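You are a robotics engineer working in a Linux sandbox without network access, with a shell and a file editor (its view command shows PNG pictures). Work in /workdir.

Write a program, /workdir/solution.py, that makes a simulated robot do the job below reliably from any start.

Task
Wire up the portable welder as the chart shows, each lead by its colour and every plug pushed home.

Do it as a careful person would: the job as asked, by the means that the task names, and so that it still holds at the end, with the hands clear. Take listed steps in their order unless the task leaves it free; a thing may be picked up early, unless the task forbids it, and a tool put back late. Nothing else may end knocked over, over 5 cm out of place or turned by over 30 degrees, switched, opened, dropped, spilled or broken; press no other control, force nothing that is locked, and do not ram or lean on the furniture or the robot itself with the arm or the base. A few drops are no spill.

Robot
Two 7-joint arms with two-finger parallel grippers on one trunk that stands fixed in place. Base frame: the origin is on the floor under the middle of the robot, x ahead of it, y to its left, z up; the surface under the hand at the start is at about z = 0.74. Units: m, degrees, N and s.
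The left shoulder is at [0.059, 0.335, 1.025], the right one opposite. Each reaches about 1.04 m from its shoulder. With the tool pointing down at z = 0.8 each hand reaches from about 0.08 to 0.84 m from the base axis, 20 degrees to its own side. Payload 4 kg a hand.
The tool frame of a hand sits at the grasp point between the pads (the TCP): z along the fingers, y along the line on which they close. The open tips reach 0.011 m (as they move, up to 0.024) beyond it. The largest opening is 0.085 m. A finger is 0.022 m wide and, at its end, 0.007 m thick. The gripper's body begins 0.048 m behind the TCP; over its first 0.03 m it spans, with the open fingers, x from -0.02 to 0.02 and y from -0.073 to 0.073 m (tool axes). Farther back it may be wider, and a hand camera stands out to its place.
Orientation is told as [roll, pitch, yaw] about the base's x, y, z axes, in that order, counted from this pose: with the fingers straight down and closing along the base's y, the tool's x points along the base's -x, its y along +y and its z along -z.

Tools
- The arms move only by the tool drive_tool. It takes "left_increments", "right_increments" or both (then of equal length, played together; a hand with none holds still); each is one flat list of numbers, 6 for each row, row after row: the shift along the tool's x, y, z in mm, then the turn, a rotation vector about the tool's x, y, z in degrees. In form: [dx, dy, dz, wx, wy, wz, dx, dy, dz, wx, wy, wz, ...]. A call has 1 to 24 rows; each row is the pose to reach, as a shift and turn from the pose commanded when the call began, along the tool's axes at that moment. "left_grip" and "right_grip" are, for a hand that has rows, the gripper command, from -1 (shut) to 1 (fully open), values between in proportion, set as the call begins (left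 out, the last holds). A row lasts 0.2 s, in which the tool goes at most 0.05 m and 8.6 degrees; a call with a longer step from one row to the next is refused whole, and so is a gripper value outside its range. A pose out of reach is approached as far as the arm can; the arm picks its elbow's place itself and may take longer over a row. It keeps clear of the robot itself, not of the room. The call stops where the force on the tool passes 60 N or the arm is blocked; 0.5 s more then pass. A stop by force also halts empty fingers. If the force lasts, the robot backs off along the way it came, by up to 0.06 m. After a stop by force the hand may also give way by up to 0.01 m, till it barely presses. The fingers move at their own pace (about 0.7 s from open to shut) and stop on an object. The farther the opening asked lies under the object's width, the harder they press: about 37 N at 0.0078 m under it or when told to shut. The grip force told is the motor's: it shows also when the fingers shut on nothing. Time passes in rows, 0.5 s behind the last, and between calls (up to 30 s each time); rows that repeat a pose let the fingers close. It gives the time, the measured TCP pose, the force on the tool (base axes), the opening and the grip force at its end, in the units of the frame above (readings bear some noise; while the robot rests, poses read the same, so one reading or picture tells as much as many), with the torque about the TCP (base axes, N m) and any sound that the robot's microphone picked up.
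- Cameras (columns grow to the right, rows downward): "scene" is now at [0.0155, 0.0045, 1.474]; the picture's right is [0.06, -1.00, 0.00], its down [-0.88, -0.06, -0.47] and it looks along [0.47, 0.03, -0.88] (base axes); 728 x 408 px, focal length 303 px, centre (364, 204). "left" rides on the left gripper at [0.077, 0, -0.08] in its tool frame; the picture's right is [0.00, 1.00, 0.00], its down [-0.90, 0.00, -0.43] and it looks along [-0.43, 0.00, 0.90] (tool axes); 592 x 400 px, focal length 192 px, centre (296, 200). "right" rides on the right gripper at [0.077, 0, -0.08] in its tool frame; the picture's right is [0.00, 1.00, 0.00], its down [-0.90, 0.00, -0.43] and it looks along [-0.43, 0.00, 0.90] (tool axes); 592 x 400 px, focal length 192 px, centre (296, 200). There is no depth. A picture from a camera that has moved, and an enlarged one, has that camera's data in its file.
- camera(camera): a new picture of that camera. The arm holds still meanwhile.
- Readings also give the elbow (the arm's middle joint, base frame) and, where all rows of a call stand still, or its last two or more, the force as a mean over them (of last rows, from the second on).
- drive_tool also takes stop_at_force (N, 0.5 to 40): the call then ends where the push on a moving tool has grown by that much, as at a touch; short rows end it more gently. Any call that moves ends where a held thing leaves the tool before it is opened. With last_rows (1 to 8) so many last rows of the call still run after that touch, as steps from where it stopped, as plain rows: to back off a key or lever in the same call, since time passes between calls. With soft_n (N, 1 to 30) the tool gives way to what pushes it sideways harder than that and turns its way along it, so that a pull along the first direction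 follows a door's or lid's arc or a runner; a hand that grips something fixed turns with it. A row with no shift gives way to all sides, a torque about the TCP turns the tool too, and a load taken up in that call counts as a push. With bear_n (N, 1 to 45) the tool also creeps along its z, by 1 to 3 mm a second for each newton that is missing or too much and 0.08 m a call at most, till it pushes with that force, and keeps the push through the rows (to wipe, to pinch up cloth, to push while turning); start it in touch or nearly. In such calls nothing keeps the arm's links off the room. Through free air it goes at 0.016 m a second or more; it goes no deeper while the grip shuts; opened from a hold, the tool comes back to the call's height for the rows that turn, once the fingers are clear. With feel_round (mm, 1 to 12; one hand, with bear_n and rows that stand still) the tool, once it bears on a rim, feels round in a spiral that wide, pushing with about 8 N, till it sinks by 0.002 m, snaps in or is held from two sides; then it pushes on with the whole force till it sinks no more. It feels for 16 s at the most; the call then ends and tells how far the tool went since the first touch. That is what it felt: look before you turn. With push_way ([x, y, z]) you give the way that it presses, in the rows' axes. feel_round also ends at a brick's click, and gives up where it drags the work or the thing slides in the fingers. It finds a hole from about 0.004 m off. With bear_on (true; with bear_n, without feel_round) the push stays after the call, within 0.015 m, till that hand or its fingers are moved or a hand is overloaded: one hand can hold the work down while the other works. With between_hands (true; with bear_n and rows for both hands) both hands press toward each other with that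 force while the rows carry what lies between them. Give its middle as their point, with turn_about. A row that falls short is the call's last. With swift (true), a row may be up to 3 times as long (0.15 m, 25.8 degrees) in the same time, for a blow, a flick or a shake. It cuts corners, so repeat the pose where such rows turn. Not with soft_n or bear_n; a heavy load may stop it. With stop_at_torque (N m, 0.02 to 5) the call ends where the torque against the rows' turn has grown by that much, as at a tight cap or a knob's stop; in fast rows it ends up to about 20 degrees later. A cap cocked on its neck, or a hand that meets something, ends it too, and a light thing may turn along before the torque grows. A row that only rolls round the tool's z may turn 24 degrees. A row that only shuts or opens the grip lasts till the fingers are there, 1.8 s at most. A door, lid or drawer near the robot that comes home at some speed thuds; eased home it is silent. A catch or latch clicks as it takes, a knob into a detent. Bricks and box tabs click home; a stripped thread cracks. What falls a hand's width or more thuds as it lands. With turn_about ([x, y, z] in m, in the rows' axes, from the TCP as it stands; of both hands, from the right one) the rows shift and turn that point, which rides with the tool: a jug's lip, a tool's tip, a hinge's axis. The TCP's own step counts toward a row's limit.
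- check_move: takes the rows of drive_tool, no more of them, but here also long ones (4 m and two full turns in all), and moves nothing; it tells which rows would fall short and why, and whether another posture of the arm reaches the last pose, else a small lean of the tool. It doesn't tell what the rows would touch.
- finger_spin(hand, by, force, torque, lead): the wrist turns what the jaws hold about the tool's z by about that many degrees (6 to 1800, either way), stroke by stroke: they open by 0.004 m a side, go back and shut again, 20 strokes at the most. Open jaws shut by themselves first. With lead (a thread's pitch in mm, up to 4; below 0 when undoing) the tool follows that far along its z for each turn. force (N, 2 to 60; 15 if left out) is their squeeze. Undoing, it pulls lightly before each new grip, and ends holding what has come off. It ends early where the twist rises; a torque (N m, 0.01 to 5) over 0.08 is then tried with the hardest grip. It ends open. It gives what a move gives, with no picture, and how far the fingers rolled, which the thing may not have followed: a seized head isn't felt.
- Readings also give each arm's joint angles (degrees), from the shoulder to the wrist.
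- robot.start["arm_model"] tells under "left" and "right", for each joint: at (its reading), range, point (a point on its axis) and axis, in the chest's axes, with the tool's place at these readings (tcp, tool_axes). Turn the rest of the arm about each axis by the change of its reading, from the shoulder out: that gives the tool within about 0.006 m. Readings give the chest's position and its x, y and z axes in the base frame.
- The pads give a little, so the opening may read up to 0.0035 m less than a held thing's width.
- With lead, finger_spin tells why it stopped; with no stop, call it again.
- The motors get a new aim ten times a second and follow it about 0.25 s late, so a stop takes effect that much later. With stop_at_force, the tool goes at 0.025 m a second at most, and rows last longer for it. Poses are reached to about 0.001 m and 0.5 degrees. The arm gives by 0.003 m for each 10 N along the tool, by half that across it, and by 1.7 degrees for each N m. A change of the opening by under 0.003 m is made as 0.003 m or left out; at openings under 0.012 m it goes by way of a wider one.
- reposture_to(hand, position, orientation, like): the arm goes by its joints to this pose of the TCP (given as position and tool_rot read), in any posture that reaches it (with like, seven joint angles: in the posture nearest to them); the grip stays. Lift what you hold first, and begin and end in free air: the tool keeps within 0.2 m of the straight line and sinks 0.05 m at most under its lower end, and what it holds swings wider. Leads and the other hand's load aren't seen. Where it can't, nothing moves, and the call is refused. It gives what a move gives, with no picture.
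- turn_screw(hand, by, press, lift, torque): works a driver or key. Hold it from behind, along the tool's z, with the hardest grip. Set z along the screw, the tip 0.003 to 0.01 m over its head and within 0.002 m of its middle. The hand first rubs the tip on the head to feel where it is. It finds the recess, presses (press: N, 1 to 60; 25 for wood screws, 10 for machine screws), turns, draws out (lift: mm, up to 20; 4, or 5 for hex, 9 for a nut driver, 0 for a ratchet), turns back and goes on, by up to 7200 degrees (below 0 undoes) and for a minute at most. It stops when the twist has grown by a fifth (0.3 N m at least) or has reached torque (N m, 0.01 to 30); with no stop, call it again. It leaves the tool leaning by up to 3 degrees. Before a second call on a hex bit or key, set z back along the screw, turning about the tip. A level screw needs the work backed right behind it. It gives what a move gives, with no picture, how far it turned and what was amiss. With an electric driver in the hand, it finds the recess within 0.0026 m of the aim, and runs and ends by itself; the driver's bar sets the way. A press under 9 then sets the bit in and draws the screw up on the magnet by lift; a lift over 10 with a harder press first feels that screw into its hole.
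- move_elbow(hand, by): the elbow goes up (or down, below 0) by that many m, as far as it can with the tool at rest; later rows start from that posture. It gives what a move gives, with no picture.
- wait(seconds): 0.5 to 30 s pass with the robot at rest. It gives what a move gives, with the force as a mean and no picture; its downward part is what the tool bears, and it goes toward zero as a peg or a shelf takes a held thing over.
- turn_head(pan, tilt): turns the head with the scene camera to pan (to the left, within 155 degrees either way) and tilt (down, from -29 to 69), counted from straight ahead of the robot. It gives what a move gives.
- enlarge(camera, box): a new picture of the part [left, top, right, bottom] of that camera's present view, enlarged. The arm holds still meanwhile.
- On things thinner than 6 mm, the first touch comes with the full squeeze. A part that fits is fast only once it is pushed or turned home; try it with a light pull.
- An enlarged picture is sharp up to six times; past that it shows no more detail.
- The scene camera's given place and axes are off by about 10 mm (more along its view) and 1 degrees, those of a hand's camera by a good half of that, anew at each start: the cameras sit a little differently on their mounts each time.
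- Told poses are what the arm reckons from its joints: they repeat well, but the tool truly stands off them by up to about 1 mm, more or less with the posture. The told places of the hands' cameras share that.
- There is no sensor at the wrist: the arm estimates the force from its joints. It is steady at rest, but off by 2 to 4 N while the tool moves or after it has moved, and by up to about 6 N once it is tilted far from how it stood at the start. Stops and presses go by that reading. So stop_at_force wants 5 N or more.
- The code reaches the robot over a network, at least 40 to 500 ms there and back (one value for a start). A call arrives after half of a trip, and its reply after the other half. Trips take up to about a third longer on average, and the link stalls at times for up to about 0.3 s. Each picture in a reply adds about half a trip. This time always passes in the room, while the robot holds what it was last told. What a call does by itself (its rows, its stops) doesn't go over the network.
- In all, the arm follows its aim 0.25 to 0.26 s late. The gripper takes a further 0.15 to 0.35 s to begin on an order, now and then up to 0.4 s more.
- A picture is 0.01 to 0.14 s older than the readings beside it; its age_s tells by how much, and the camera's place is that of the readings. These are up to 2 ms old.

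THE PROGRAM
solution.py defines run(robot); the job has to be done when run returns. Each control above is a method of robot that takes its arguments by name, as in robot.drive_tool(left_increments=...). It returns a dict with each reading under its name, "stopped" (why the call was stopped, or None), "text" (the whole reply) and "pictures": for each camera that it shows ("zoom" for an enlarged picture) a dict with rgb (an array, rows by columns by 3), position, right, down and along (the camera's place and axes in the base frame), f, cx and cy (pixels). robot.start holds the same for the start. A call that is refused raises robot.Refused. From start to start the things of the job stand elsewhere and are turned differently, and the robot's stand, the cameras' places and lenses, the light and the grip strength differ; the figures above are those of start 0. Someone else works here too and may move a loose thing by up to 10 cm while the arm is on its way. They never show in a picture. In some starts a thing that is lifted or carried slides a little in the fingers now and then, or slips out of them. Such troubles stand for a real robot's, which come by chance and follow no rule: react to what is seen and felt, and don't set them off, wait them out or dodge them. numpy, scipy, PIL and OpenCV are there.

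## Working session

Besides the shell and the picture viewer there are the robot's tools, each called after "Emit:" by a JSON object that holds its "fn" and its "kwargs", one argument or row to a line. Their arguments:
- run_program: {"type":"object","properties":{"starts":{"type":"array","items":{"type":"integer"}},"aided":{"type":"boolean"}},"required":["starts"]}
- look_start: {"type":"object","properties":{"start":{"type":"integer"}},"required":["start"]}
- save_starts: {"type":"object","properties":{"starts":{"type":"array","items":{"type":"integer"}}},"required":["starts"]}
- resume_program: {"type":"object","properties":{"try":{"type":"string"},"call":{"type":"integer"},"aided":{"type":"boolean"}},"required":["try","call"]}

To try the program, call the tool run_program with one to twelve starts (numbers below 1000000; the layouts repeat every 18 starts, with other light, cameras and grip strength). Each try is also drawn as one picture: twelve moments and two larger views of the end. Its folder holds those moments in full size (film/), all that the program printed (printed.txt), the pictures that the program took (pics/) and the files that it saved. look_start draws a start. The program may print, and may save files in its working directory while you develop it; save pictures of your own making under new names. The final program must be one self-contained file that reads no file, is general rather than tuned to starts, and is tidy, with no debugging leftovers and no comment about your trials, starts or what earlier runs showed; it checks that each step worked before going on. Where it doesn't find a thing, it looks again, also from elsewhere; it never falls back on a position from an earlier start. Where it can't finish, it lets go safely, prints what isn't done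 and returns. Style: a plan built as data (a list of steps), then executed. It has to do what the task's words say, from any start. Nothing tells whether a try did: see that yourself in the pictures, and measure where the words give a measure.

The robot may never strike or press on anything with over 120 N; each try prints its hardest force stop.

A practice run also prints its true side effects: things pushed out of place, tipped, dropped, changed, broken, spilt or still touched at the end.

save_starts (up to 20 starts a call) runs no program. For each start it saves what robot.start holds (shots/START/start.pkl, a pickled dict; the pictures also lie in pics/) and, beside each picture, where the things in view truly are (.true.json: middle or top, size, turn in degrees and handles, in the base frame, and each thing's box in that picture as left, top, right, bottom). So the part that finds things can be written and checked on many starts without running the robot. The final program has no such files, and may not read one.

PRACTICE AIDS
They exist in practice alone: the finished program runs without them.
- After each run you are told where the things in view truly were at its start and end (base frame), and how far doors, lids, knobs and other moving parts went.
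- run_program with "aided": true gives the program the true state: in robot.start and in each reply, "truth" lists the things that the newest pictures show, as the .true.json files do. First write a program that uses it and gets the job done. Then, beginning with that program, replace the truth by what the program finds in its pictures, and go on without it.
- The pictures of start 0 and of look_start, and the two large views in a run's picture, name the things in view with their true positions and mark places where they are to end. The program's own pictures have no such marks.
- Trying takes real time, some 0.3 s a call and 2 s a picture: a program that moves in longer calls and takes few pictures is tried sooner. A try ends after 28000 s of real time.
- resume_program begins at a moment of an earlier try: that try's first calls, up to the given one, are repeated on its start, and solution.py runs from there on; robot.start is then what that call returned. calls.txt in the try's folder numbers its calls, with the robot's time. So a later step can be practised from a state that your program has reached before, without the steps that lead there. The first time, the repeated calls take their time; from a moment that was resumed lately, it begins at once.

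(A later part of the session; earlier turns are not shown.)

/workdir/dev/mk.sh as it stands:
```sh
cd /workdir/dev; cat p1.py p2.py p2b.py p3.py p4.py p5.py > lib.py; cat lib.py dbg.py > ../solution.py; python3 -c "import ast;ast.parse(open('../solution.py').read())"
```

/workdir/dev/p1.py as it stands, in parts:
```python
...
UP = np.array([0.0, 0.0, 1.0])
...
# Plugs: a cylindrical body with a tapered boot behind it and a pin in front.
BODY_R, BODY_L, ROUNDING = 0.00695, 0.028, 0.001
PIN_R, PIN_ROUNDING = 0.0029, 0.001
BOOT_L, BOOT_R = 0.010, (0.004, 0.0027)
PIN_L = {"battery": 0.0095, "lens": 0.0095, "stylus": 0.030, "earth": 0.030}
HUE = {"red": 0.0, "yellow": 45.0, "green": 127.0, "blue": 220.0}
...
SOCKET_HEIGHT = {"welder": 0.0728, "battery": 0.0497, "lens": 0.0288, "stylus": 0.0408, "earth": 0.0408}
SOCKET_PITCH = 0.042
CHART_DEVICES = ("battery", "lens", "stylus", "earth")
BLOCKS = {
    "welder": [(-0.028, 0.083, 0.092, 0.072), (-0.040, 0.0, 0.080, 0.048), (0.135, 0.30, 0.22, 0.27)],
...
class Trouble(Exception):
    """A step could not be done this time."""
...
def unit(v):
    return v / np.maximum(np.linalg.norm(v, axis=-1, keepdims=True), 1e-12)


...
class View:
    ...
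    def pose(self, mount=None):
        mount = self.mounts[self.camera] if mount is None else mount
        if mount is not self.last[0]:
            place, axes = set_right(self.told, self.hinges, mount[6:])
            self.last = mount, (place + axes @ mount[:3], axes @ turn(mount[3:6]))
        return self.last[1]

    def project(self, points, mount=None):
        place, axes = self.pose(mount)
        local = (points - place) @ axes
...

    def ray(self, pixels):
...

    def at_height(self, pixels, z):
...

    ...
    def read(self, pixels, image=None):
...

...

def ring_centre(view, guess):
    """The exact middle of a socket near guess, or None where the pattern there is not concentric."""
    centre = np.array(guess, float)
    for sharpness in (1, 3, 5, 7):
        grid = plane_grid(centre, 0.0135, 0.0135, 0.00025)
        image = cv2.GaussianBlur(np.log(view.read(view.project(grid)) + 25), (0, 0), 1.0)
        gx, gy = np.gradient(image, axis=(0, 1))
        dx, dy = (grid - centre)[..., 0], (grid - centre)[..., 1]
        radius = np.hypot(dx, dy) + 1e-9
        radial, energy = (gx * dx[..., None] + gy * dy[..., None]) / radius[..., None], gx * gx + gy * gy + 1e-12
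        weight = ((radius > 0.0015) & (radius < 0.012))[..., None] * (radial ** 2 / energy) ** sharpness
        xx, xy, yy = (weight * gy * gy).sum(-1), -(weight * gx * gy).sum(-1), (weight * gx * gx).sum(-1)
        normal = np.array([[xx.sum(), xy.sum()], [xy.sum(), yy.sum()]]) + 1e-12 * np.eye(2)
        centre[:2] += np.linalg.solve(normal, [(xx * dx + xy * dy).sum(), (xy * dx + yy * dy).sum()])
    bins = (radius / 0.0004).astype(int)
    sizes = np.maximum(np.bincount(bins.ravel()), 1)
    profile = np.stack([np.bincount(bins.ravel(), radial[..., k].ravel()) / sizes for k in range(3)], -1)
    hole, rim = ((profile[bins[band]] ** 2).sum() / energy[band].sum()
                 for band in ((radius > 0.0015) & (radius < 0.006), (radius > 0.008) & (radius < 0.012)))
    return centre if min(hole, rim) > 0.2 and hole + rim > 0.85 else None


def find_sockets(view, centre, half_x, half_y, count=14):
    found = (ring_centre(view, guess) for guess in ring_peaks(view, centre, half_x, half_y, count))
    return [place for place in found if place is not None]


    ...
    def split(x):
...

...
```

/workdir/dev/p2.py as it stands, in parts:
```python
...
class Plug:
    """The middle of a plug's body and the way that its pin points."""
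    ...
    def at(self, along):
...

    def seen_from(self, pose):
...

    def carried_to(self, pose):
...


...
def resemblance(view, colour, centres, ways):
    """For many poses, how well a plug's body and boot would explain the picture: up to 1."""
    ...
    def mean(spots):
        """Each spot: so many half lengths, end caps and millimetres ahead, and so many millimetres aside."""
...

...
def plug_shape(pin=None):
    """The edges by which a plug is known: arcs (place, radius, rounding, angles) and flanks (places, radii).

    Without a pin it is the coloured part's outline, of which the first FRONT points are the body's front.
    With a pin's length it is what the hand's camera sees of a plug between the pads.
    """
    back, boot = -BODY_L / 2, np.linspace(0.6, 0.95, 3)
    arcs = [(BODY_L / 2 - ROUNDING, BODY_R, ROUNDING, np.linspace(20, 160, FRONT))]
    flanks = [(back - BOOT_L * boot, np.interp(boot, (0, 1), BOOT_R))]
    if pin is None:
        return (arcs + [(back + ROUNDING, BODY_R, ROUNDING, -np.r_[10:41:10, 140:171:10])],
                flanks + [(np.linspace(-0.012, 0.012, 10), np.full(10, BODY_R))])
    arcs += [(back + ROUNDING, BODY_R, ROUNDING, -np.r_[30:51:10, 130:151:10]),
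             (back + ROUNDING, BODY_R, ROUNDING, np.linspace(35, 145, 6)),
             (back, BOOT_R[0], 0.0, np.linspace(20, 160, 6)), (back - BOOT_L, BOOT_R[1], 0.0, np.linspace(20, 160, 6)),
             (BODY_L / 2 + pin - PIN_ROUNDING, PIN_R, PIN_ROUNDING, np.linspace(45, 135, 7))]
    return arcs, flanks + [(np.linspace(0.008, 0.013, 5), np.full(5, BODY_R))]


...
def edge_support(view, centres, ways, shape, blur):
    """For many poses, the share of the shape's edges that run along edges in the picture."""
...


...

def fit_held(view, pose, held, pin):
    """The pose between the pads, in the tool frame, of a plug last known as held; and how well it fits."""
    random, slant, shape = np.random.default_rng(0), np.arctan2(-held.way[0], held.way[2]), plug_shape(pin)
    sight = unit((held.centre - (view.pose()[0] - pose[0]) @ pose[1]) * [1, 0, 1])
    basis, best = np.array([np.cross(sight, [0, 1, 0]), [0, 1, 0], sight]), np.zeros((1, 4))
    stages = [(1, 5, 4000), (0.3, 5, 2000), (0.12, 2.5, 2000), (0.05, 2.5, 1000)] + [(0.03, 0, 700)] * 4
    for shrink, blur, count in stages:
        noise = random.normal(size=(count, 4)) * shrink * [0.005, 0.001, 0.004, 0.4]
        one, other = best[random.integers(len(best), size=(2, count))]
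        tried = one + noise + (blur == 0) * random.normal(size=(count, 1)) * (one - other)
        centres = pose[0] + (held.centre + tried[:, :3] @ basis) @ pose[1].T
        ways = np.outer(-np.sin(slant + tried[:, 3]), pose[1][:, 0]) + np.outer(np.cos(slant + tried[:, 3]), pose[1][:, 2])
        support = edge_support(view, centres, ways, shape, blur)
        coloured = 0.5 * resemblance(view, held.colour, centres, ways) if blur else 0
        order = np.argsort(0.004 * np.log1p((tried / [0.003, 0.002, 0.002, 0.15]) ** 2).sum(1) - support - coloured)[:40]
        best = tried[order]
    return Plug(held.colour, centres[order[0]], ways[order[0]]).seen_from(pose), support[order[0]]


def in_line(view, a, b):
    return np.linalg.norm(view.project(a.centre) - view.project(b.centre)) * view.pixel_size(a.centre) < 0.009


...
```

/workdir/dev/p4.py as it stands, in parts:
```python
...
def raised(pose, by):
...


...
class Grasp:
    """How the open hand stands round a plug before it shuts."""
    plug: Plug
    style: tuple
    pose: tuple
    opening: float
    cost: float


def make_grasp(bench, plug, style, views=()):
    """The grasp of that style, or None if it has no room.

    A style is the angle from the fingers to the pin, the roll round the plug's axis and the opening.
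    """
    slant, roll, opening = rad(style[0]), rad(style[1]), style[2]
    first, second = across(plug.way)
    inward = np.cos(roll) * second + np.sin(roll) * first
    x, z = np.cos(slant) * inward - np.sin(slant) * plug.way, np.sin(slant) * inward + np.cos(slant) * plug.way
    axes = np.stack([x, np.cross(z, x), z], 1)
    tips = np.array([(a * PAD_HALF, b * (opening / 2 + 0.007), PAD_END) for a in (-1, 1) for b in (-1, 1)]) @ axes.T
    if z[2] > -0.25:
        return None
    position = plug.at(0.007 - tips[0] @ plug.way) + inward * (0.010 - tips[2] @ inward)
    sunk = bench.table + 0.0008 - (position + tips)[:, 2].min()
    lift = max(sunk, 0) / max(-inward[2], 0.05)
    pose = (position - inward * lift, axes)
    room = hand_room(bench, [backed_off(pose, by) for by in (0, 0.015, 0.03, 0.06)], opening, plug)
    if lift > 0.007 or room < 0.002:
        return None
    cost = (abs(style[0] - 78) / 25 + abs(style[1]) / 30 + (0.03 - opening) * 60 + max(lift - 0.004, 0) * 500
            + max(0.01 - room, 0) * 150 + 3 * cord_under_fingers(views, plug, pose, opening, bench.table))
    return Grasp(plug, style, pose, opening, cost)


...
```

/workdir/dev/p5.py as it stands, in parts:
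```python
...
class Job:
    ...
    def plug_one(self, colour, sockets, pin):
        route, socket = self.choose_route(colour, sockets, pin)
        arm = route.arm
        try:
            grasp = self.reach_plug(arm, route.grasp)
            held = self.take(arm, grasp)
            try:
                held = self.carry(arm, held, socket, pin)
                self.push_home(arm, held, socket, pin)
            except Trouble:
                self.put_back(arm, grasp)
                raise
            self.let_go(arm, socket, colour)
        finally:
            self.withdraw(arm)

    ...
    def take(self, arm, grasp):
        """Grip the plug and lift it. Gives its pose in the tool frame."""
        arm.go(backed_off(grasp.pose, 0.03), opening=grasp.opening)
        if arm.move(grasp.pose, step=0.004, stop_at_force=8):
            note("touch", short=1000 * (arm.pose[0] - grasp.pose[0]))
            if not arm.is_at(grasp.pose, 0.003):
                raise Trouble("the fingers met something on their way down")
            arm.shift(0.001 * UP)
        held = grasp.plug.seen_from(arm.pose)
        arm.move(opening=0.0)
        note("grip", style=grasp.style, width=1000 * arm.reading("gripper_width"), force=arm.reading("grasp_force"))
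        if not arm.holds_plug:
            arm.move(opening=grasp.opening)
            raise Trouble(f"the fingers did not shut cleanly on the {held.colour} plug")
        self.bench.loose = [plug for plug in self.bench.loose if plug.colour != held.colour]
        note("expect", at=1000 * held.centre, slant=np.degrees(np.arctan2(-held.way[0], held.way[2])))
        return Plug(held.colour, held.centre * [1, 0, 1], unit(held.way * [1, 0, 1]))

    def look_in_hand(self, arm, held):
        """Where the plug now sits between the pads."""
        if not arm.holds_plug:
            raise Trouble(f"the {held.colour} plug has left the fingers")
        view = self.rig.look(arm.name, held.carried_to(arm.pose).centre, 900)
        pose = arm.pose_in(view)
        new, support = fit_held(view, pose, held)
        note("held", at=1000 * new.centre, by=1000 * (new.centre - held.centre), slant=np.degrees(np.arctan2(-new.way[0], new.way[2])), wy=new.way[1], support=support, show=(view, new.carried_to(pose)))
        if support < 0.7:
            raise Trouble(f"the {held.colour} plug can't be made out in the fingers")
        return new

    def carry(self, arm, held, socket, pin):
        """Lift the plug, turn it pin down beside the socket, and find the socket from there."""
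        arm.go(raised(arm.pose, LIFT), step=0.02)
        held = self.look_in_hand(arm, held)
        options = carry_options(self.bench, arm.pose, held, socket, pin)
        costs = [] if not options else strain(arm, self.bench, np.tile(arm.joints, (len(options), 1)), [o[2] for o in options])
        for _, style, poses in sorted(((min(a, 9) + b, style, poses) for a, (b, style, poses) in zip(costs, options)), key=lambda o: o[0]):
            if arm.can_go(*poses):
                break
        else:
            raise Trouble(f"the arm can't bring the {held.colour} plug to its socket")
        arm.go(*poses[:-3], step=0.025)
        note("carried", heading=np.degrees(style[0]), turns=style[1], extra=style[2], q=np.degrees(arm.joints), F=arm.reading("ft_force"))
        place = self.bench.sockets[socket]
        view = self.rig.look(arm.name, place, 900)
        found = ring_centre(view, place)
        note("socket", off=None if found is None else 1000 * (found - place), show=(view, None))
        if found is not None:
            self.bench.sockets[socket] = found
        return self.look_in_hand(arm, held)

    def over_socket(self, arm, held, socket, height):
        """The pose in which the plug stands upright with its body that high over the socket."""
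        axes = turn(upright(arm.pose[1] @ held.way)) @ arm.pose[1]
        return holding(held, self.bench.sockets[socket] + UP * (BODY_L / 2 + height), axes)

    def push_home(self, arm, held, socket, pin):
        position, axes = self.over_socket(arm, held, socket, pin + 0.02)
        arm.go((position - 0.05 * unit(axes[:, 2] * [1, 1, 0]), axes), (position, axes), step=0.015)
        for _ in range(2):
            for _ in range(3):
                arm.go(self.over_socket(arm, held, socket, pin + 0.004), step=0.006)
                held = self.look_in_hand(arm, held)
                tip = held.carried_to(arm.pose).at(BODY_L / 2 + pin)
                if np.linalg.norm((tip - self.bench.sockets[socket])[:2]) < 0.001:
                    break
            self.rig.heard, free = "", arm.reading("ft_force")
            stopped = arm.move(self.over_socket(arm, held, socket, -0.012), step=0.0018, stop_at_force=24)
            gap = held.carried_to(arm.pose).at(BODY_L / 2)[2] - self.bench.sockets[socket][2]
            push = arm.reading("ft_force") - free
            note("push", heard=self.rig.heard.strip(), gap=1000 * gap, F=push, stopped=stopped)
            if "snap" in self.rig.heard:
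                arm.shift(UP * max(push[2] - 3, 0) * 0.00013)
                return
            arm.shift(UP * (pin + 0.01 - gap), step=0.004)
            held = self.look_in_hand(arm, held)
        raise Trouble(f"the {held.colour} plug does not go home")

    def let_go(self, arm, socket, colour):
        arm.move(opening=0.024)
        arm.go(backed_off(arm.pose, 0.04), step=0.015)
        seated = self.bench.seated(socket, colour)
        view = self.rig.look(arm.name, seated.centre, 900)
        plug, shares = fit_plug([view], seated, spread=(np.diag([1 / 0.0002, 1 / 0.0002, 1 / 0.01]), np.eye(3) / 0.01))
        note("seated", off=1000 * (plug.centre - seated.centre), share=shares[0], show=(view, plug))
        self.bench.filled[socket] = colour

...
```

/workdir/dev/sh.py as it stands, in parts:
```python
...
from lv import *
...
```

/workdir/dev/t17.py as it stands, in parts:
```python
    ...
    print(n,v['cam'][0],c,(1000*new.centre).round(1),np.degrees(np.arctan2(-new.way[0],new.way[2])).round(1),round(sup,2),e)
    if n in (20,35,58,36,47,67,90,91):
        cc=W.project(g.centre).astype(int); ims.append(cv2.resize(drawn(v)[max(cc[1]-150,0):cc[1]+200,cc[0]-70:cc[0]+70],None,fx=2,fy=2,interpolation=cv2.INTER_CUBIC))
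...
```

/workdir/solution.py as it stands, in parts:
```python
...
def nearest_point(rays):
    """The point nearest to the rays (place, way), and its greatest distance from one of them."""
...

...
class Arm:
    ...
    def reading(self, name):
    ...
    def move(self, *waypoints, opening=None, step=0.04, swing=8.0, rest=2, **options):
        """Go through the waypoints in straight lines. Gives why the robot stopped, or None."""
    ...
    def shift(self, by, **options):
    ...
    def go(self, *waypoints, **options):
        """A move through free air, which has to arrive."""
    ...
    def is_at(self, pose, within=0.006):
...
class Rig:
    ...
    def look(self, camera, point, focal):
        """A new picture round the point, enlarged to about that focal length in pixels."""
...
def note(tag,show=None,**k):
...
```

```bash
cd /workdir/dev; python3 - <<'E'
s=open('p2.py').read()
s=s.replace('''    arcs += [(back + ROUNDING, BODY_R, ROUNDING, -np.r_[30:51:10, 130:151:10]),
             (back + ROUNDING, BODY_R, ROUNDING, np.linspace(35, 145, 6)),
             (back, BOOT_R[0], 0.0, np.linspace(20, 160, 6)), (back - BOOT_L, BOOT_R[1], 0.0, np.linspace(20, 160, 6)),
             (BODY_L / 2 + pin - PIN_ROUNDING, PIN_R, PIN_ROUNDING, np.linspace(45, 135, 7))]
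    return arcs, flanks + [(np.linspace(0.008, 0.013, 5), np.full(5, BODY_R))]
''','''    arcs += [(back + ROUNDING, BODY_R, ROUNDING, -np.r_[30:51:10, 130:151:10]),
             (back, BOOT_R[0], 0.0, np.linspace(20, 160, 6)), (back - BOOT_L, BOOT_R[1], 0.0, np.linspace(20, 160, 6))]
    if pin > BODY_L:
        arcs.append((BODY_L / 2 + pin - ROUNDING, PIN_R, ROUNDING, np.linspace(45, 135, 7)))
    return arcs, flanks + [(np.linspace(0.009, 0.013, 5), np.full(5, BODY_R))]
''')
open('p2.py','w').write(s)
s=open('p1.py').read()
s=s.replace("BODY_R, BODY_L, ROUNDING = 0.00695, 0.028, 0.001\nPIN_R, PIN_ROUNDING = 0.0029, 0.001","BODY_R, BODY_L, ROUNDING, PIN_R = 0.00685, 0.028, 0.001, 0.0029")
s=s.replace('"stylus": 0.030, "earth": 0.030}','"stylus": 0.0297, "earth": 0.0297}')
open('p1.py','w').write(s)
s=open('t17.py').read()
s=s.replace("if n in (20,35,58,36,47,67,90,91):","if str(n) in sys.argv[2].split(','):")
open('t17.py','w').write(s)
E
sh mk.sh; python3 t17.py 009_start9 54,69,91,93,95,99 | awk '{printf "%s; ", $0} NR%3==0{print ""}'
```

```text
18 l blue [-3.  -0.1 24. ] 73.0 0.51 ; 20 l blue [-3.5 -0.  24.8] 73.5 0.6 ; 21 l blue [-3.8 -0.2 25.2] 73.8 0.56 ; 
22 l blue [-3.  -0.1 24.2] 73.2 0.62 ; 23 l blue [-3.3 -0.1 24.7] 73.4 0.6 ; 24 l blue [-3.8 -0.2 24. ] 79.5 0.6 ; 
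25 l blue [-3.1 -0.1 23.2] 79.2 0.63 ; 26 l blue [-2.9 -0.1 22.1] 85.2 0.62 ; 27 l blue [-3.  -0.1 22.3] 85.3 0.65 ; 
28 l blue [-3.2 -0.2 22.4] 87.2 0.65 ; 33 r blue [-2.8  0.7 25.8] 69.4 0.61 ; 35 r blue [-2.6  0.6 25.5] 69.8 0.61 ; 
36 r blue [-2.8  0.6 25.9] 69.8 0.61 ; 37 r blue [-2.7  0.7 26.8] 65.3 0.66 ; 38 r blue [-2.3  0.7 26.1] 65.3 0.67 ; 
39 r blue [-2.9  0.6 27. ] 65.5 0.65 ; 40 r blue [-2.8  0.6 26.4] 67.4 0.55 ; 41 r blue [-2.8  0.6 26.4] 67.4 0.54 ; 
42 r blue [-3.1  0.6 23.4] 77.9 0.57 ; 47 l red [-3.4 -0.1 22. ] 69.8 0.58 ; 49 l red [-3.6 -0.1 22.3] 70.6 0.63 ; 
50 l red [-3.8 -0.1 22.5] 70.6 0.59 ; 51 l red [-3.5 -0.1 22.1] 70.4 0.6 ; 52 l red [-3.5 -0.  22.2] 70.4 0.6 ; 
53 l red [ 2.6  0.1 23.9] 112.9 0.42 ; 54 l red [ 3.6  0.1 22.9] 117.4 0.48 ; 59 l red [-2.7 -0.1 22.2] 69.5 0.59 ; 
61 l red [-2.7 -0.1 22.2] 70.0 0.59 ; 62 l red [-2.6 -0.1 22.1] 69.9 0.56 ; 63 l red [-2.6 -0.1 22.1] 69.8 0.57 ; 
64 l red [-2.2 -0.1 21.7] 69.7 0.59 ; 65 l red [-0.3  0.1 20.7] 83.2 0.45 ; 66 l red [-0.6  0.  21. ] 83.6 0.52 ; 
67 l red [-0.3  0.1 20.6] 83.3 0.5 ; 68 l red [ 2.8  0.1 19.7] 92.4 0.54 ; 69 l red [ 2.1  0.1 20.5] 93.5 0.59 ; 
70 l red [ 2.4  0.1 20.2] 95.5 0.58 ; 75 r yellow [-5.2  0.7 23. ] 72.1 0.69 ; 77 r yellow [-5.6  0.6 24. ] 72.6 0.63 ; 
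78 r yellow [-5.1  0.7 23.2] 72.3 0.68 ; 79 r yellow [-5.3  0.6 23.5] 72.4 0.68 ; 80 r yellow [-5.1  0.7 23.5] 69.1 0.64 ; 
81 r yellow [-5.3  0.7 23.6] 69.4 0.64 ; 82 r yellow [-5.2  0.7 24. ] 66.2 0.62 ; 83 r yellow [-5.   0.7 23.6] 66.2 0.64 ; 
84 r yellow [-4.9  0.6 23.8] 62.3 0.58 ; 89 r yellow [-1.5  0.6 21.3] 54.5 0.4 ; 91 r yellow [-1.1  0.6 22.2] 52.6 0.39 ; 
92 r yellow [-6.1  0.6 24.8] 72.1 0.43 ; 93 r yellow [-6.   0.6 24.3] 73.8 0.41 ; 94 r yellow [-5.5  0.6 24.1] 72.6 0.42 ; 
95 r yellow [-6.2  0.6 25.7] 72.4 0.4 ; 96 r yellow [-6.1  0.5 25.6] 72.3 0.36 ; 97 r yellow [-6.1  0.6 26.8] 69.1 0.37 ; 
98 r yellow [-6.3  0.6 27.9] 66.7 0.38 ; 99 r yellow [-6.3  0.6 28.3] 66.7 0.39 ; 0.18710851669311523; 
```

View /workdir/v/a.png

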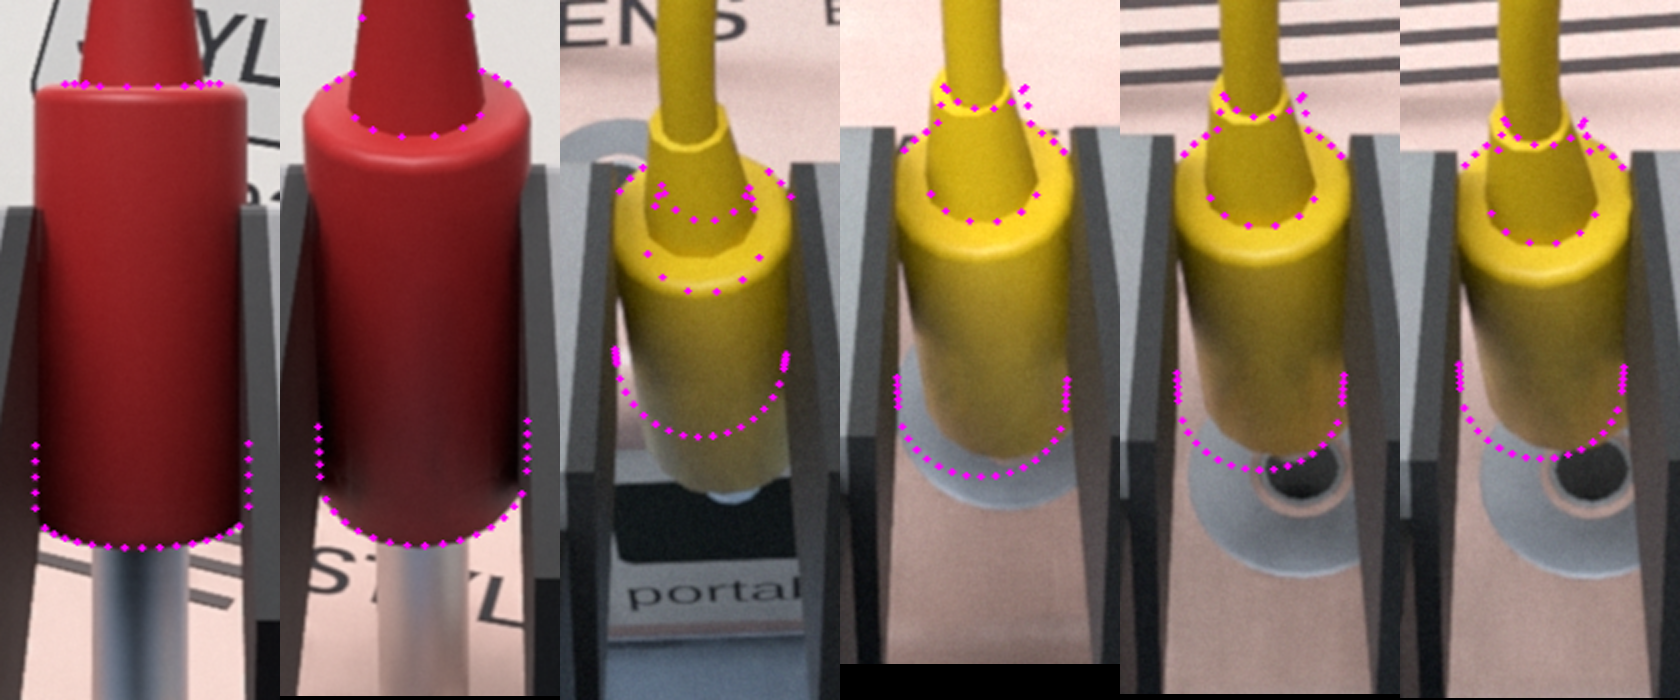

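```bash
cd /workdir/dev; grep -h -i -E "snap|force|F=" ../runs/00[567]_start0/printed.txt | cut -c1-170 | head -70
```

```text
touch r t 10.5 p [0.4058, -0.1683, 0.7641] F [-0.8, -0.2, 1.0] T [-0.09, -0.18, 0.0] w 0.0324 g 0.2 q [-24, 60, -32, 104, -14, 47, 132] stop stopped in row 11 (right hand
z -0.3 r t 29.0 p [0.4504, 0.0879, 0.8404] F [-1.1, -1.9, 10.0] T [0.0, 0.08, 0.08] w 0.014 g 37.1 q [70, 53, 2, 81, 49, 65, 52] stop None ['heard: snap']
z -0.6 l t 37.7 p [0.4678, -0.2459, 0.8026] F [-3.6, -0.4, 12.0] T [-0.36, 0.34, 0.58] w 0.014 g 36.7 q [73, 67, -6, 86, 107, 65, -151] stop None ['heard: snap']
```

```bash
cd /workdir/dev; grep -h -E "^z |^d |^pull|^push" ../runs/00[567]_start0/printed.txt | cut -c1-75 | head -70; grep -n push ../runs/010_start13/log.txt | tail -8 | cut -c1-90
```

```text
z 9.7 r t 22.6 p [0.4498, 0.088, 0.8504] F [1.7, -0.2, 0.5] T [0.2, 0.25, 0
z 8.5 r t 23.9 p [0.4503, 0.088, 0.8492] F [0.9, 0.4, 2.2] T [0.13, 0.12, -
z 7.3 r t 25.2 p [0.4504, 0.0877, 0.848] F [-0.2, 1.0, 4.9] T [-0.05, 0.05,
z 6.2 r t 26.5 p [0.45, 0.088, 0.8469] F [-0.9, -0.3, 7.8] T [0.04, 0.01, 0
z 4.5 r t 27.7 p [0.4505, 0.0878, 0.8452] F [-2.2, -0.9, 12.2] T [0.02, 0.0
z -0.3 r t 29.0 p [0.4504, 0.0879, 0.8404] F [-1.1, -1.9, 10.0] T [0.0, 0.0
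z -0.3 r t 30.3 p [0.4507, 0.088, 0.8404] F [-1.5, -1.9, 13.3] T [-0.03, -0
z -0.4 r t 31.6 p [0.4506, 0.088, 0.8403] F [-2.9, -2.6, 18.0] T [-0.15, -0
z -0.9 r t 32.9 p [0.4513, 0.0881, 0.8398] F [-4.7, -5.0, 27.3] T [-0.23, -
z -4.3 r t 34.1 p [0.4513, 0.0878, 0.8364] F [-3.8, -5.8, 33.8] T [-0.22, -
z 30.2 l t 23.3 p [0.4676, -0.246, 0.8334] F [-1.6, -1.4, -1.0] T [-0.2, 0.
z 27.8 l t 24.6 p [0.4677, -0.246, 0.831] F [-1.0, -1.2, -0.2] T [-0.18, 0.
z 25.4 l t 26.0 p [0.4673, -0.2458, 0.8286] F [-3.2, -3.0, -1.3] T [-0.29, 
z 22.7 l t 27.3 p [0.4676, -0.2456, 0.8259] F [-3.6, -3.7, 0.2] T [-0.28, 0
z 20.3 l t 28.6 p [0.4679, -0.2456, 0.8235] F [-1.2, -3.5, -0.1] T [-0.23, 
z 19.0 l t 29.9 p [0.4679, -0.2459, 0.8222] F [-0.9, -2.8, 2.5] T [-0.2, 0.
z 17.6 l t 31.2 p [0.4678, -0.2456, 0.8208] F [-0.9, -2.7, 5.1] T [-0.26, 0
z 12.2 l t 32.4 p [0.4675, -0.2457, 0.8154] F [-0.9, -1.1, 5.7] T [-0.26, 0
z 11.5 l t 33.7 p [0.4674, -0.2455, 0.8147] F [-1.4, -1.3, 7.1] T [-0.22, 0
z 10.3 l t 35.1 p [0.4674, -0.2458, 0.8135] F [-2.3, 0.8, 12.0] T [-0.12, 0
z 9.5 l t 36.4 p [0.4678, -0.246, 0.8127] F [-4.8, 4.6, 16.3] T [-0.24, -0.
z -0.6 l t 37.7 p [0.4678, -0.2459, 0.8026] F [-3.6, -0.4, 12.0] T [-0.36, 
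pull l t 40.8 p [0.4678, -0.246, 0.8027] F [-2.5, -0.9, 7.9] T [-0.36, 0.39
69:434 push heard= gap=2.1 F=[-0.200 -0.700 3.0] stopped=stopped in row 16 (right hand): t
83:514 push heard= gap=2.6 F=[0.800 -0.900 0.700] stopped=stopped in row 17 (right hand): 
86:523 push heard= gap=2.5 F=[-4.0 -2.3 21.0] stopped=None
99:603 push heard=snap gap=-6.5 F=[0.200 3.0 7.3] stopped=None
112:664 push heard= gap=4.0 F=[0.900 -0.500 20.1] stopped=None
115:676 push heard= gap=22.4 F=[0.400 -0.800 1.4] stopped=stopped in row 18 (left hand): t
128:738 push heard= gap=4.4 F=[0.700 1.5 19.7] stopped=None
131:749 push heard= gap=22.1 F=[-0.500 1.3 3.0] stopped=stopped in row 17 (left hand): the
```

```bash
cd /workdir/dev; python3 - <<'E'
s=open('p2.py').read()
a=s.index('def fit_held('); b=s.index('def in_line(')
s=s[:a]+'''def fit_held(view, pose, held, pin):
    """The pose between the pads, in the tool frame, of a plug last known as held; and how well it fits."""
    random, slant, shape = np.random.default_rng(0), np.arctan2(-held.way[0], held.way[2]), plug_shape(pin)
    sight = unit((held.centre - (view.pose()[0] - pose[0]) @ pose[1]) * [1, 0, 1])
    basis, best = np.array([np.cross(sight, [0, 1, 0]), [0, 1, 0], sight]), np.zeros((1, 5))
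    stages = [(1, 5, 6000), (0.4, 5, 3000), (0.2, 2.5, 2000), (0.08, 2.5, 1500)] + [(0.03, 0, 800)] * 4
    for shrink, blur, count in stages:
        noise = random.normal(size=(count, 5)) * shrink * [0.005, 0.001, 0.004, 0.4, 0.08]
        one, other = best[random.integers(len(best), size=(2, count))]
        tried = one + noise + (blur == 0) * random.normal(size=(count, 1)) * (one - other)
        centres = pose[0] + (held.centre + tried[:, :3] @ basis) @ pose[1].T
        ways = unit(np.c_[-np.sin(slant + tried[:, 3]), held.way[1] + tried[:, 4], np.cos(slant + tried[:, 3])]) @ pose[1].T
        support = edge_support(view, centres, ways, shape, blur)
        coloured = 0.5 * resemblance(view, held.colour, centres, ways) if blur else 0
        order = np.argsort(0.004 * np.log1p((tried / [0.003, 0.002, 0.002, 0.15, 0.02]) ** 2).sum(1) - support - coloured)[:40]
        best = tried[order]
    return Plug(held.colour, centres[order[0]], ways[order[0]]).seen_from(pose), support[order[0]]


'''+s[b:]
open('p2.py','w').write(s)
s=open('p1.py').read()
s=s.replace('''def ring_centre(view, guess):
    """The exact middle of a socket near guess, or None where the pattern there is not concentric."""
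''','''def ring_centre(view, guess, bands=(HOLE, WASHER)):
    """The exact middle of a socket near guess, or None where the pattern in these bands is not concentric."""
''')
s=s.replace("(radius > 0.0015) & (radius < 0.012))[..., None]","(radius > bands[0][0]) & (radius < bands[-1][1]))[..., None]")
a=s.index("    hole, rim = (("); b=s.index("def find_sockets(")
s=s[:a]+'''    rings = [(radius > inner) & (radius < outer) for inner, outer in bands]
    shares = [(profile[bins[ring]] ** 2).sum() / energy[ring].sum() for ring in rings]
    return centre if min(shares) > 0.2 and np.mean(shares) > 0.43 else None


'''+s[b:]
s=s.replace("SOCKET_PITCH = 0.042\n","SOCKET_PITCH = 0.042\nHOLE, WASHER = (0.0015, 0.0058), (0.008, 0.012)\n")
open('p1.py','w').write(s)

s=open('p4.py').read()
s=s.replace('''    pose: tuple
    opening: float
    cost: float
''','''    pose: tuple
    opening: float
    to_table: bool
    cost: float
''').replace("return Grasp(plug, style, pose, opening, cost)","return Grasp(plug, style, pose, opening, sunk > 0, cost)")
open('p4.py','w').write(s)

s=open('p5.py').read()
s=s.replace('''        if arm.move(grasp.pose, step=0.004, stop_at_force=8):
            note("touch", short=1000 * (arm.pose[0] - grasp.pose[0]))
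            if not arm.is_at(grasp.pose, 0.003):
                raise Trouble("the fingers met something on their way down")
            arm.shift(0.001 * UP)
''','''        free = arm.reading("ft_force")
        stopped = arm.move(raised(grasp.pose, -0.002 * grasp.to_table), step=0.004, stop_at_force=8)
        push, short = arm.reading("ft_force") - free, arm.pose[0] - grasp.pose[0]
        note("touch", short=1000 * short, F=push, stopped=bool(stopped))
        if short[2] > 0.0025:
            raise Trouble("the fingers met something on their way down")
        if stopped or push[2] > 2:
            arm.shift(UP * (0.0007 + 0.0003 * max(push[2], 0)))
''')
s=s.replace("def look_in_hand(self, arm, held):","def look_in_hand(self, arm, held, pin):")
s=s.replace("self.look_in_hand(arm, held)","self.look_in_hand(arm, held, pin)")
s=s.replace("held.carried_to(arm.pose).centre, 900)","held.carried_to(arm.pose).at(pin / 2 - 0.005), 820)")
s=s.replace("fit_held(view, pose, held)","fit_held(view, pose, held, pin)").replace("if support < 0.7:","if support < 0.33:")
a=s.index('        place = self.bench.sockets[socket]\n        view = self.rig.look(arm.name, place, 900)'); b=s.index('    def over_socket(')
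s=s[:a]+'''        return self.look_in_hand(arm, held, pin)

    def find_socket(self, arm, held, socket, pin):
        """Sight the socket from the lookout and again between the fingers from above it: the two lines cross in it."""
        known = self.bench.sockets[socket]
        view = self.rig.look(arm.name, known, 900)
        found = ring_centre(view, known)
        note("socket", off=None if found is None else 1000 * (found - known), show=(view, None))
        if found is not None:
            self.bench.sockets[socket] = found
        position, axes = self.over_socket(arm, held, socket, pin + 0.018)
        arm.go((position - 0.05 * unit(axes[:, 2] * [1, 1, 0]), axes), (position, axes), step=0.015)
        above = self.rig.look(arm.name, self.bench.sockets[socket], 900)
        pixel = view.project(self.bench.sockets[socket])
        for height in known[2] + np.array([0, 0.002, -0.002, 0.004, -0.004]):
            hole = ring_centre(above, view.at_height(pixel, height), (HOLE,))
            if hole is not None:
                place, miss = nearest_point([view.ray(pixel), above.ray(above.project(hole))])
                note("hole", off=1000 * (place - known), miss=1000 * miss, show=(above, None))
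                self.bench.sockets[socket] = above.at_height(above.project(hole), place[2] if miss < 0.0006 else known[2])
                return
        note("nohole", show=(above, None))

'''+s[b:]
a=s.index('    def push_home('); b=s.index('    def let_go(')
s=s[:a]+'''    def push_home(self, arm, held, socket, pin):
        for _ in range(3):
            held = self.line_up(arm, held, socket, pin)
            self.rig.heard, free = "", arm.reading("ft_force")
            if pin < BODY_L or not arm.move(self.over_socket(arm, held, socket, pin - 0.008), step=0.002, stop_at_force=8):
                stopped = arm.move(self.over_socket(arm, held, socket, -0.004), step=0.002, stop_at_force=25)
                for _ in range(2):
                    if not stopped and "snap" not in self.rig.heard:
                        note("more", F=arm.reading("ft_force") - free)
                        stopped = arm.shift(-0.003 * UP, step=0.001)
            gap = held.carried_to(arm.pose).at(BODY_L / 2)[2] - self.bench.sockets[socket][2]
            push = arm.reading("ft_force") - free
            note("push", heard=self.rig.heard.strip(), gap=1000 * gap, F=push)
            if "snap" in self.rig.heard:
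                arm.shift(UP * max(push[2] - 3, 0) * 0.00013)
                return
            arm.shift(UP * (pin + 0.012 - gap), step=0.004)
        raise Trouble(f"the {held.colour} plug does not go home")

    def line_up(self, arm, held, socket, pin):
        """Bring the pin's tip just over the hole. Gives the plug's pose in the fingers."""
        for _ in range(3):
            held = self.look_in_hand(arm, held, pin)
            before = held.carried_to(arm.pose)
            arm.go(self.over_socket(arm, held, socket, pin + 0.004), step=0.006)
            if np.linalg.norm((before.at(BODY_L / 2 + pin) - self.bench.sockets[socket])[:2]) < 0.004 and before.way[2] < -0.997:
                break
        return held

'''+s[b:]
s=s.replace('''                held = self.carry(arm, held, socket, pin)
''','''                held = self.carry(arm, held, socket, pin)
                self.find_socket(arm, held, socket, pin)
''')
open('p5.py','w').write(s)
E
sh mk.sh; python3 t17.py 009_start9 54,69,91,93,95,99 | tail -12 | awk '{printf "%s; ", $0} NR%3==0{print ""}'; python3 -m pyflakes ../solution.py 2>&1 | head
```

```text
84 r yellow [-5.4  0.6 24.5] 62.5 0.59 ; 89 r yellow [-7.3  1.5 27.6] 70.7 0.57 ; 91 r yellow [-5.3  2.1 24.5] 71.9 0.54 ; 
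92 r yellow [-4.5  0.4 22.9] 72.4 0.5 ; 93 r yellow [-7.2  1.5 27.5] 71.2 0.58 ; 94 r yellow [-7.4  1.5 27.8] 71.2 0.58 ; 
95 r yellow [-7.1  1.6 28. ] 69.9 0.57 ; 96 r yellow [-7.4  1.5 28.6] 70.2 0.57 ; 97 r yellow [-7.   1.5 28.9] 67.5 0.58 ; 
98 r yellow [-6.8  1.5 28.7] 67.2 0.57 ; 99 r yellow [-6.6  1.5 29.3] 65.0 0.56 ; 0.26285362243652344; 
python3.13: No module named pyflakes
```

Emit:
{"fn": "run_program", "kwargs": {
  "starts": [13,9],
  "aided": true
}}

```text
start 13: the program ran to its end; ended at 573 s after 287 calls; force stops 0; side effects: none; picture: runs/011_start13/film.png
truly, at the start (base frame, m): yellow lead middle [0.271, 0.183, 0.742]; yellow plug middle [0.293, 0.061, 0.747], turned 19.0 degrees; yellow plug middle [0.331, 0.075, 0.747], turned 19.0 degrees; blue lead middle [0.396, -0.241, 0.743]; blue plug middle [0.414, -0.118, 0.747], turned 169.0 degrees; blue plug middle [0.452, -0.131, 0.747], turned -154.0 degrees; red lead middle [0.424, 0.194, 0.743]; red plug middle [0.386, 0.07, 0.747], turned 165.0 degrees; red plug middle [0.424, 0.057, 0.747], turned -23.0 degrees; green lead middle [0.279, -0.152, 0.742]; green plug middle [0.314, -0.022, 0.747], turned 157.0 degrees; green plug middle [0.351, -0.038, 0.747], turned 157.0 degrees; battery pack middle [0.507, 0.286, 0.765], turned -97.0 degrees; lens stand middle [0.552, 0.17, 0.795], turned -90.0 degrees; earth block middle [0.516, -0.244, 0.76], turned -83.0 degrees; stylus stand middle [0.541, -0.141, 0.797], turned -96.0 degrees
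truly, at the end (base frame, m): yellow lead middle [0.55, 0.175, 0.867]; yellow plug middle [0.477, 0.29, 0.804], turned -45.0 degrees; yellow plug middle [0.512, 0.042, 0.826], turned -15.0 degrees; blue lead middle [0.538, -0.033, 0.847]; blue plug middle [0.517, 0.084, 0.826], turned -161.0 degrees; blue plug middle [0.452, -0.125, 0.752], turned 140.0 degrees; red lead middle [0.518, 0.073, 0.841]; red plug middle [0.504, -0.041, 0.816], turned 2.0 degrees; red plug middle [0.426, 0.043, 0.747], turned 145.0 degrees; green lead middle [0.457, -0.089, 0.807]; green plug middle [0.508, 0.001, 0.816], turned -33.0 degrees; green plug middle [0.325, -0.029, 0.751], turned 172.0 degrees; pink mailer left inner wall middle [0.41, -0.498, 0.741], turned to 0.0 degrees (shut 90.0, open 0.0); purple cloth middle [0.459, 0.519, 0.753], its own corners [[0.333, 0.609, 0.746], [0.332, 0.423, 0.748], [0.603, 0.45, 0.746], [0.596, 0.606, 0.746]], 64% lying open; pink mailer left wall top middle [0.41, -0.53, 0.741], turned to 0.0 degrees (shut 90.0, open 0.0); pink mailer left front ear middle [0.329, -0.571, 0.741], turned to -0.0 degrees (shut 90.0, open 0.0)
truly, parts that move: pink mailer left inner wall turns from 90 (shut) to 0 (open) degrees: 0 at the start, 0 to 0 on the way, 0 at the end; pink mailer left wall top turns from 90 (shut) to 0 (open) degrees: 0 at the start, 0 to 0 on the way, 0 at the end; pink mailer left front ear turns from 90 (shut) to 0 (open) degrees: -0 at the start, -0 to -0 on the way, -0 at the end; pink mailer left outer wall turns from 90 (shut) to 0 (open) degrees: -0 at the start, -0 to -0 on the way, -0 at the end
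connect lens: no way found to take a blue plug to its socket
connect lens: no way found to take a blue plug to its socket
connect stylus: no way found to take a red plug to its socket
connect stylus: no way found to take a red plug to its socket
connect battery: the right hand did not get where it was sent: it fell short
connect battery: no way found to take a yellow plug to its socket
connect earth: the green plug does not go home
connect earth: the green plug does not go home
filled 4

start 9: the program ran to its end; ended at 518 s after 289 calls; force stops 0; side effects: none; picture: runs/011_start9/film.png
truly, at the start (base frame, m): yellow lead middle [0.238, 0.296, 0.743]; yellow plug middle [0.272, 0.177, 0.747], turned 21.0 degrees; yellow plug middle [0.308, 0.194, 0.747], turned 20.0 degrees; blue lead middle [0.348, -0.19, 0.744]; blue plug middle [0.345, -0.062, 0.747], turned 175.0 degrees; blue plug middle [0.388, -0.075, 0.747], turned 172.0 degrees; red lead middle [0.367, 0.252, 0.743]; red plug middle [0.344, 0.12, 0.747], turned -171.0 degrees; red plug middle [0.384, 0.119, 0.747], turned -14.0 degrees; green lead middle [0.386, -0.105, 0.743]; green plug middle [0.358, 0.023, 0.747], turned -172.0 degrees; green plug middle [0.397, 0.033, 0.747], turned -171.0 degrees; stylus stand middle [0.472, -0.13, 0.797], turned -81.0 degrees; lens stand middle [0.494, 0.184, 0.795], turned -85.0 degrees; portable welder middle [0.499, 0.027, 0.776], turned -87.0 degrees; earth block middle [0.481, -0.244, 0.76], turned -97.0 degrees
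truly, at the end (base frame, m): yellow lead middle [0.478, 0.188, 0.83]; yellow plug middle [0.476, 0.048, 0.826], turned -95.0 degrees; yellow plug middle [0.515, 0.286, 0.804], turned 14.0 degrees; blue lead middle [0.463, 0.144, 0.844]; blue plug middle [0.474, 0.09, 0.826], turned -136.0 degrees; blue plug middle [0.463, 0.182, 0.782], turned 43.0 degrees; red lead middle [0.457, -0.007, 0.839]; red plug middle [0.435, -0.119, 0.784], turned -1.0 degrees; red plug middle [0.48, -0.036, 0.817], turned -10.0 degrees; green lead middle [0.483, -0.122, 0.839]; green plug middle [0.478, 0.005, 0.817], turned 159.0 degrees; green plug middle [0.451, -0.241, 0.784], turned 116.0 degrees; purple cloth middle [0.409, 0.519, 0.753], its own corners [[0.283, 0.609, 0.746], [0.282, 0.423, 0.748], [0.553, 0.45, 0.746], [0.546, 0.606, 0.746]], 64% lying open; pink mailer left inner wall middle [0.36, -0.498, 0.741], turned to 0.0 degrees (shut 90.0, open 0.0); wooden tray middle [0.41, 0.515, 0.749], turned -90.0 degrees; pink mailer left wall top middle [0.36, -0.53, 0.741], turned to 0.0 degrees (shut 90.0, open 0.0)
truly, parts that move: pink mailer left inner wall turns from 90 (shut) to 0 (open) degrees: 0 at the start, 0 to 0 on the way, 0 at the end; pink mailer left wall top turns from 90 (shut) to 0 (open) degrees: 0 at the start, 0 to 0 on the way, 0 at the end; pink mailer left outer wall turns from 90 (shut) to 0 (open) degrees: -0 at the start, -0 to -0 on the way, -0 at the end
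connect lens: the right hand did not get where it was sent: it fell short
connect lens: no way found to take a blue plug to its socket
connect battery: the right hand did not get where it was sent: it fell short
connect battery: no way found to take a yellow plug to its socket
filled 6
```

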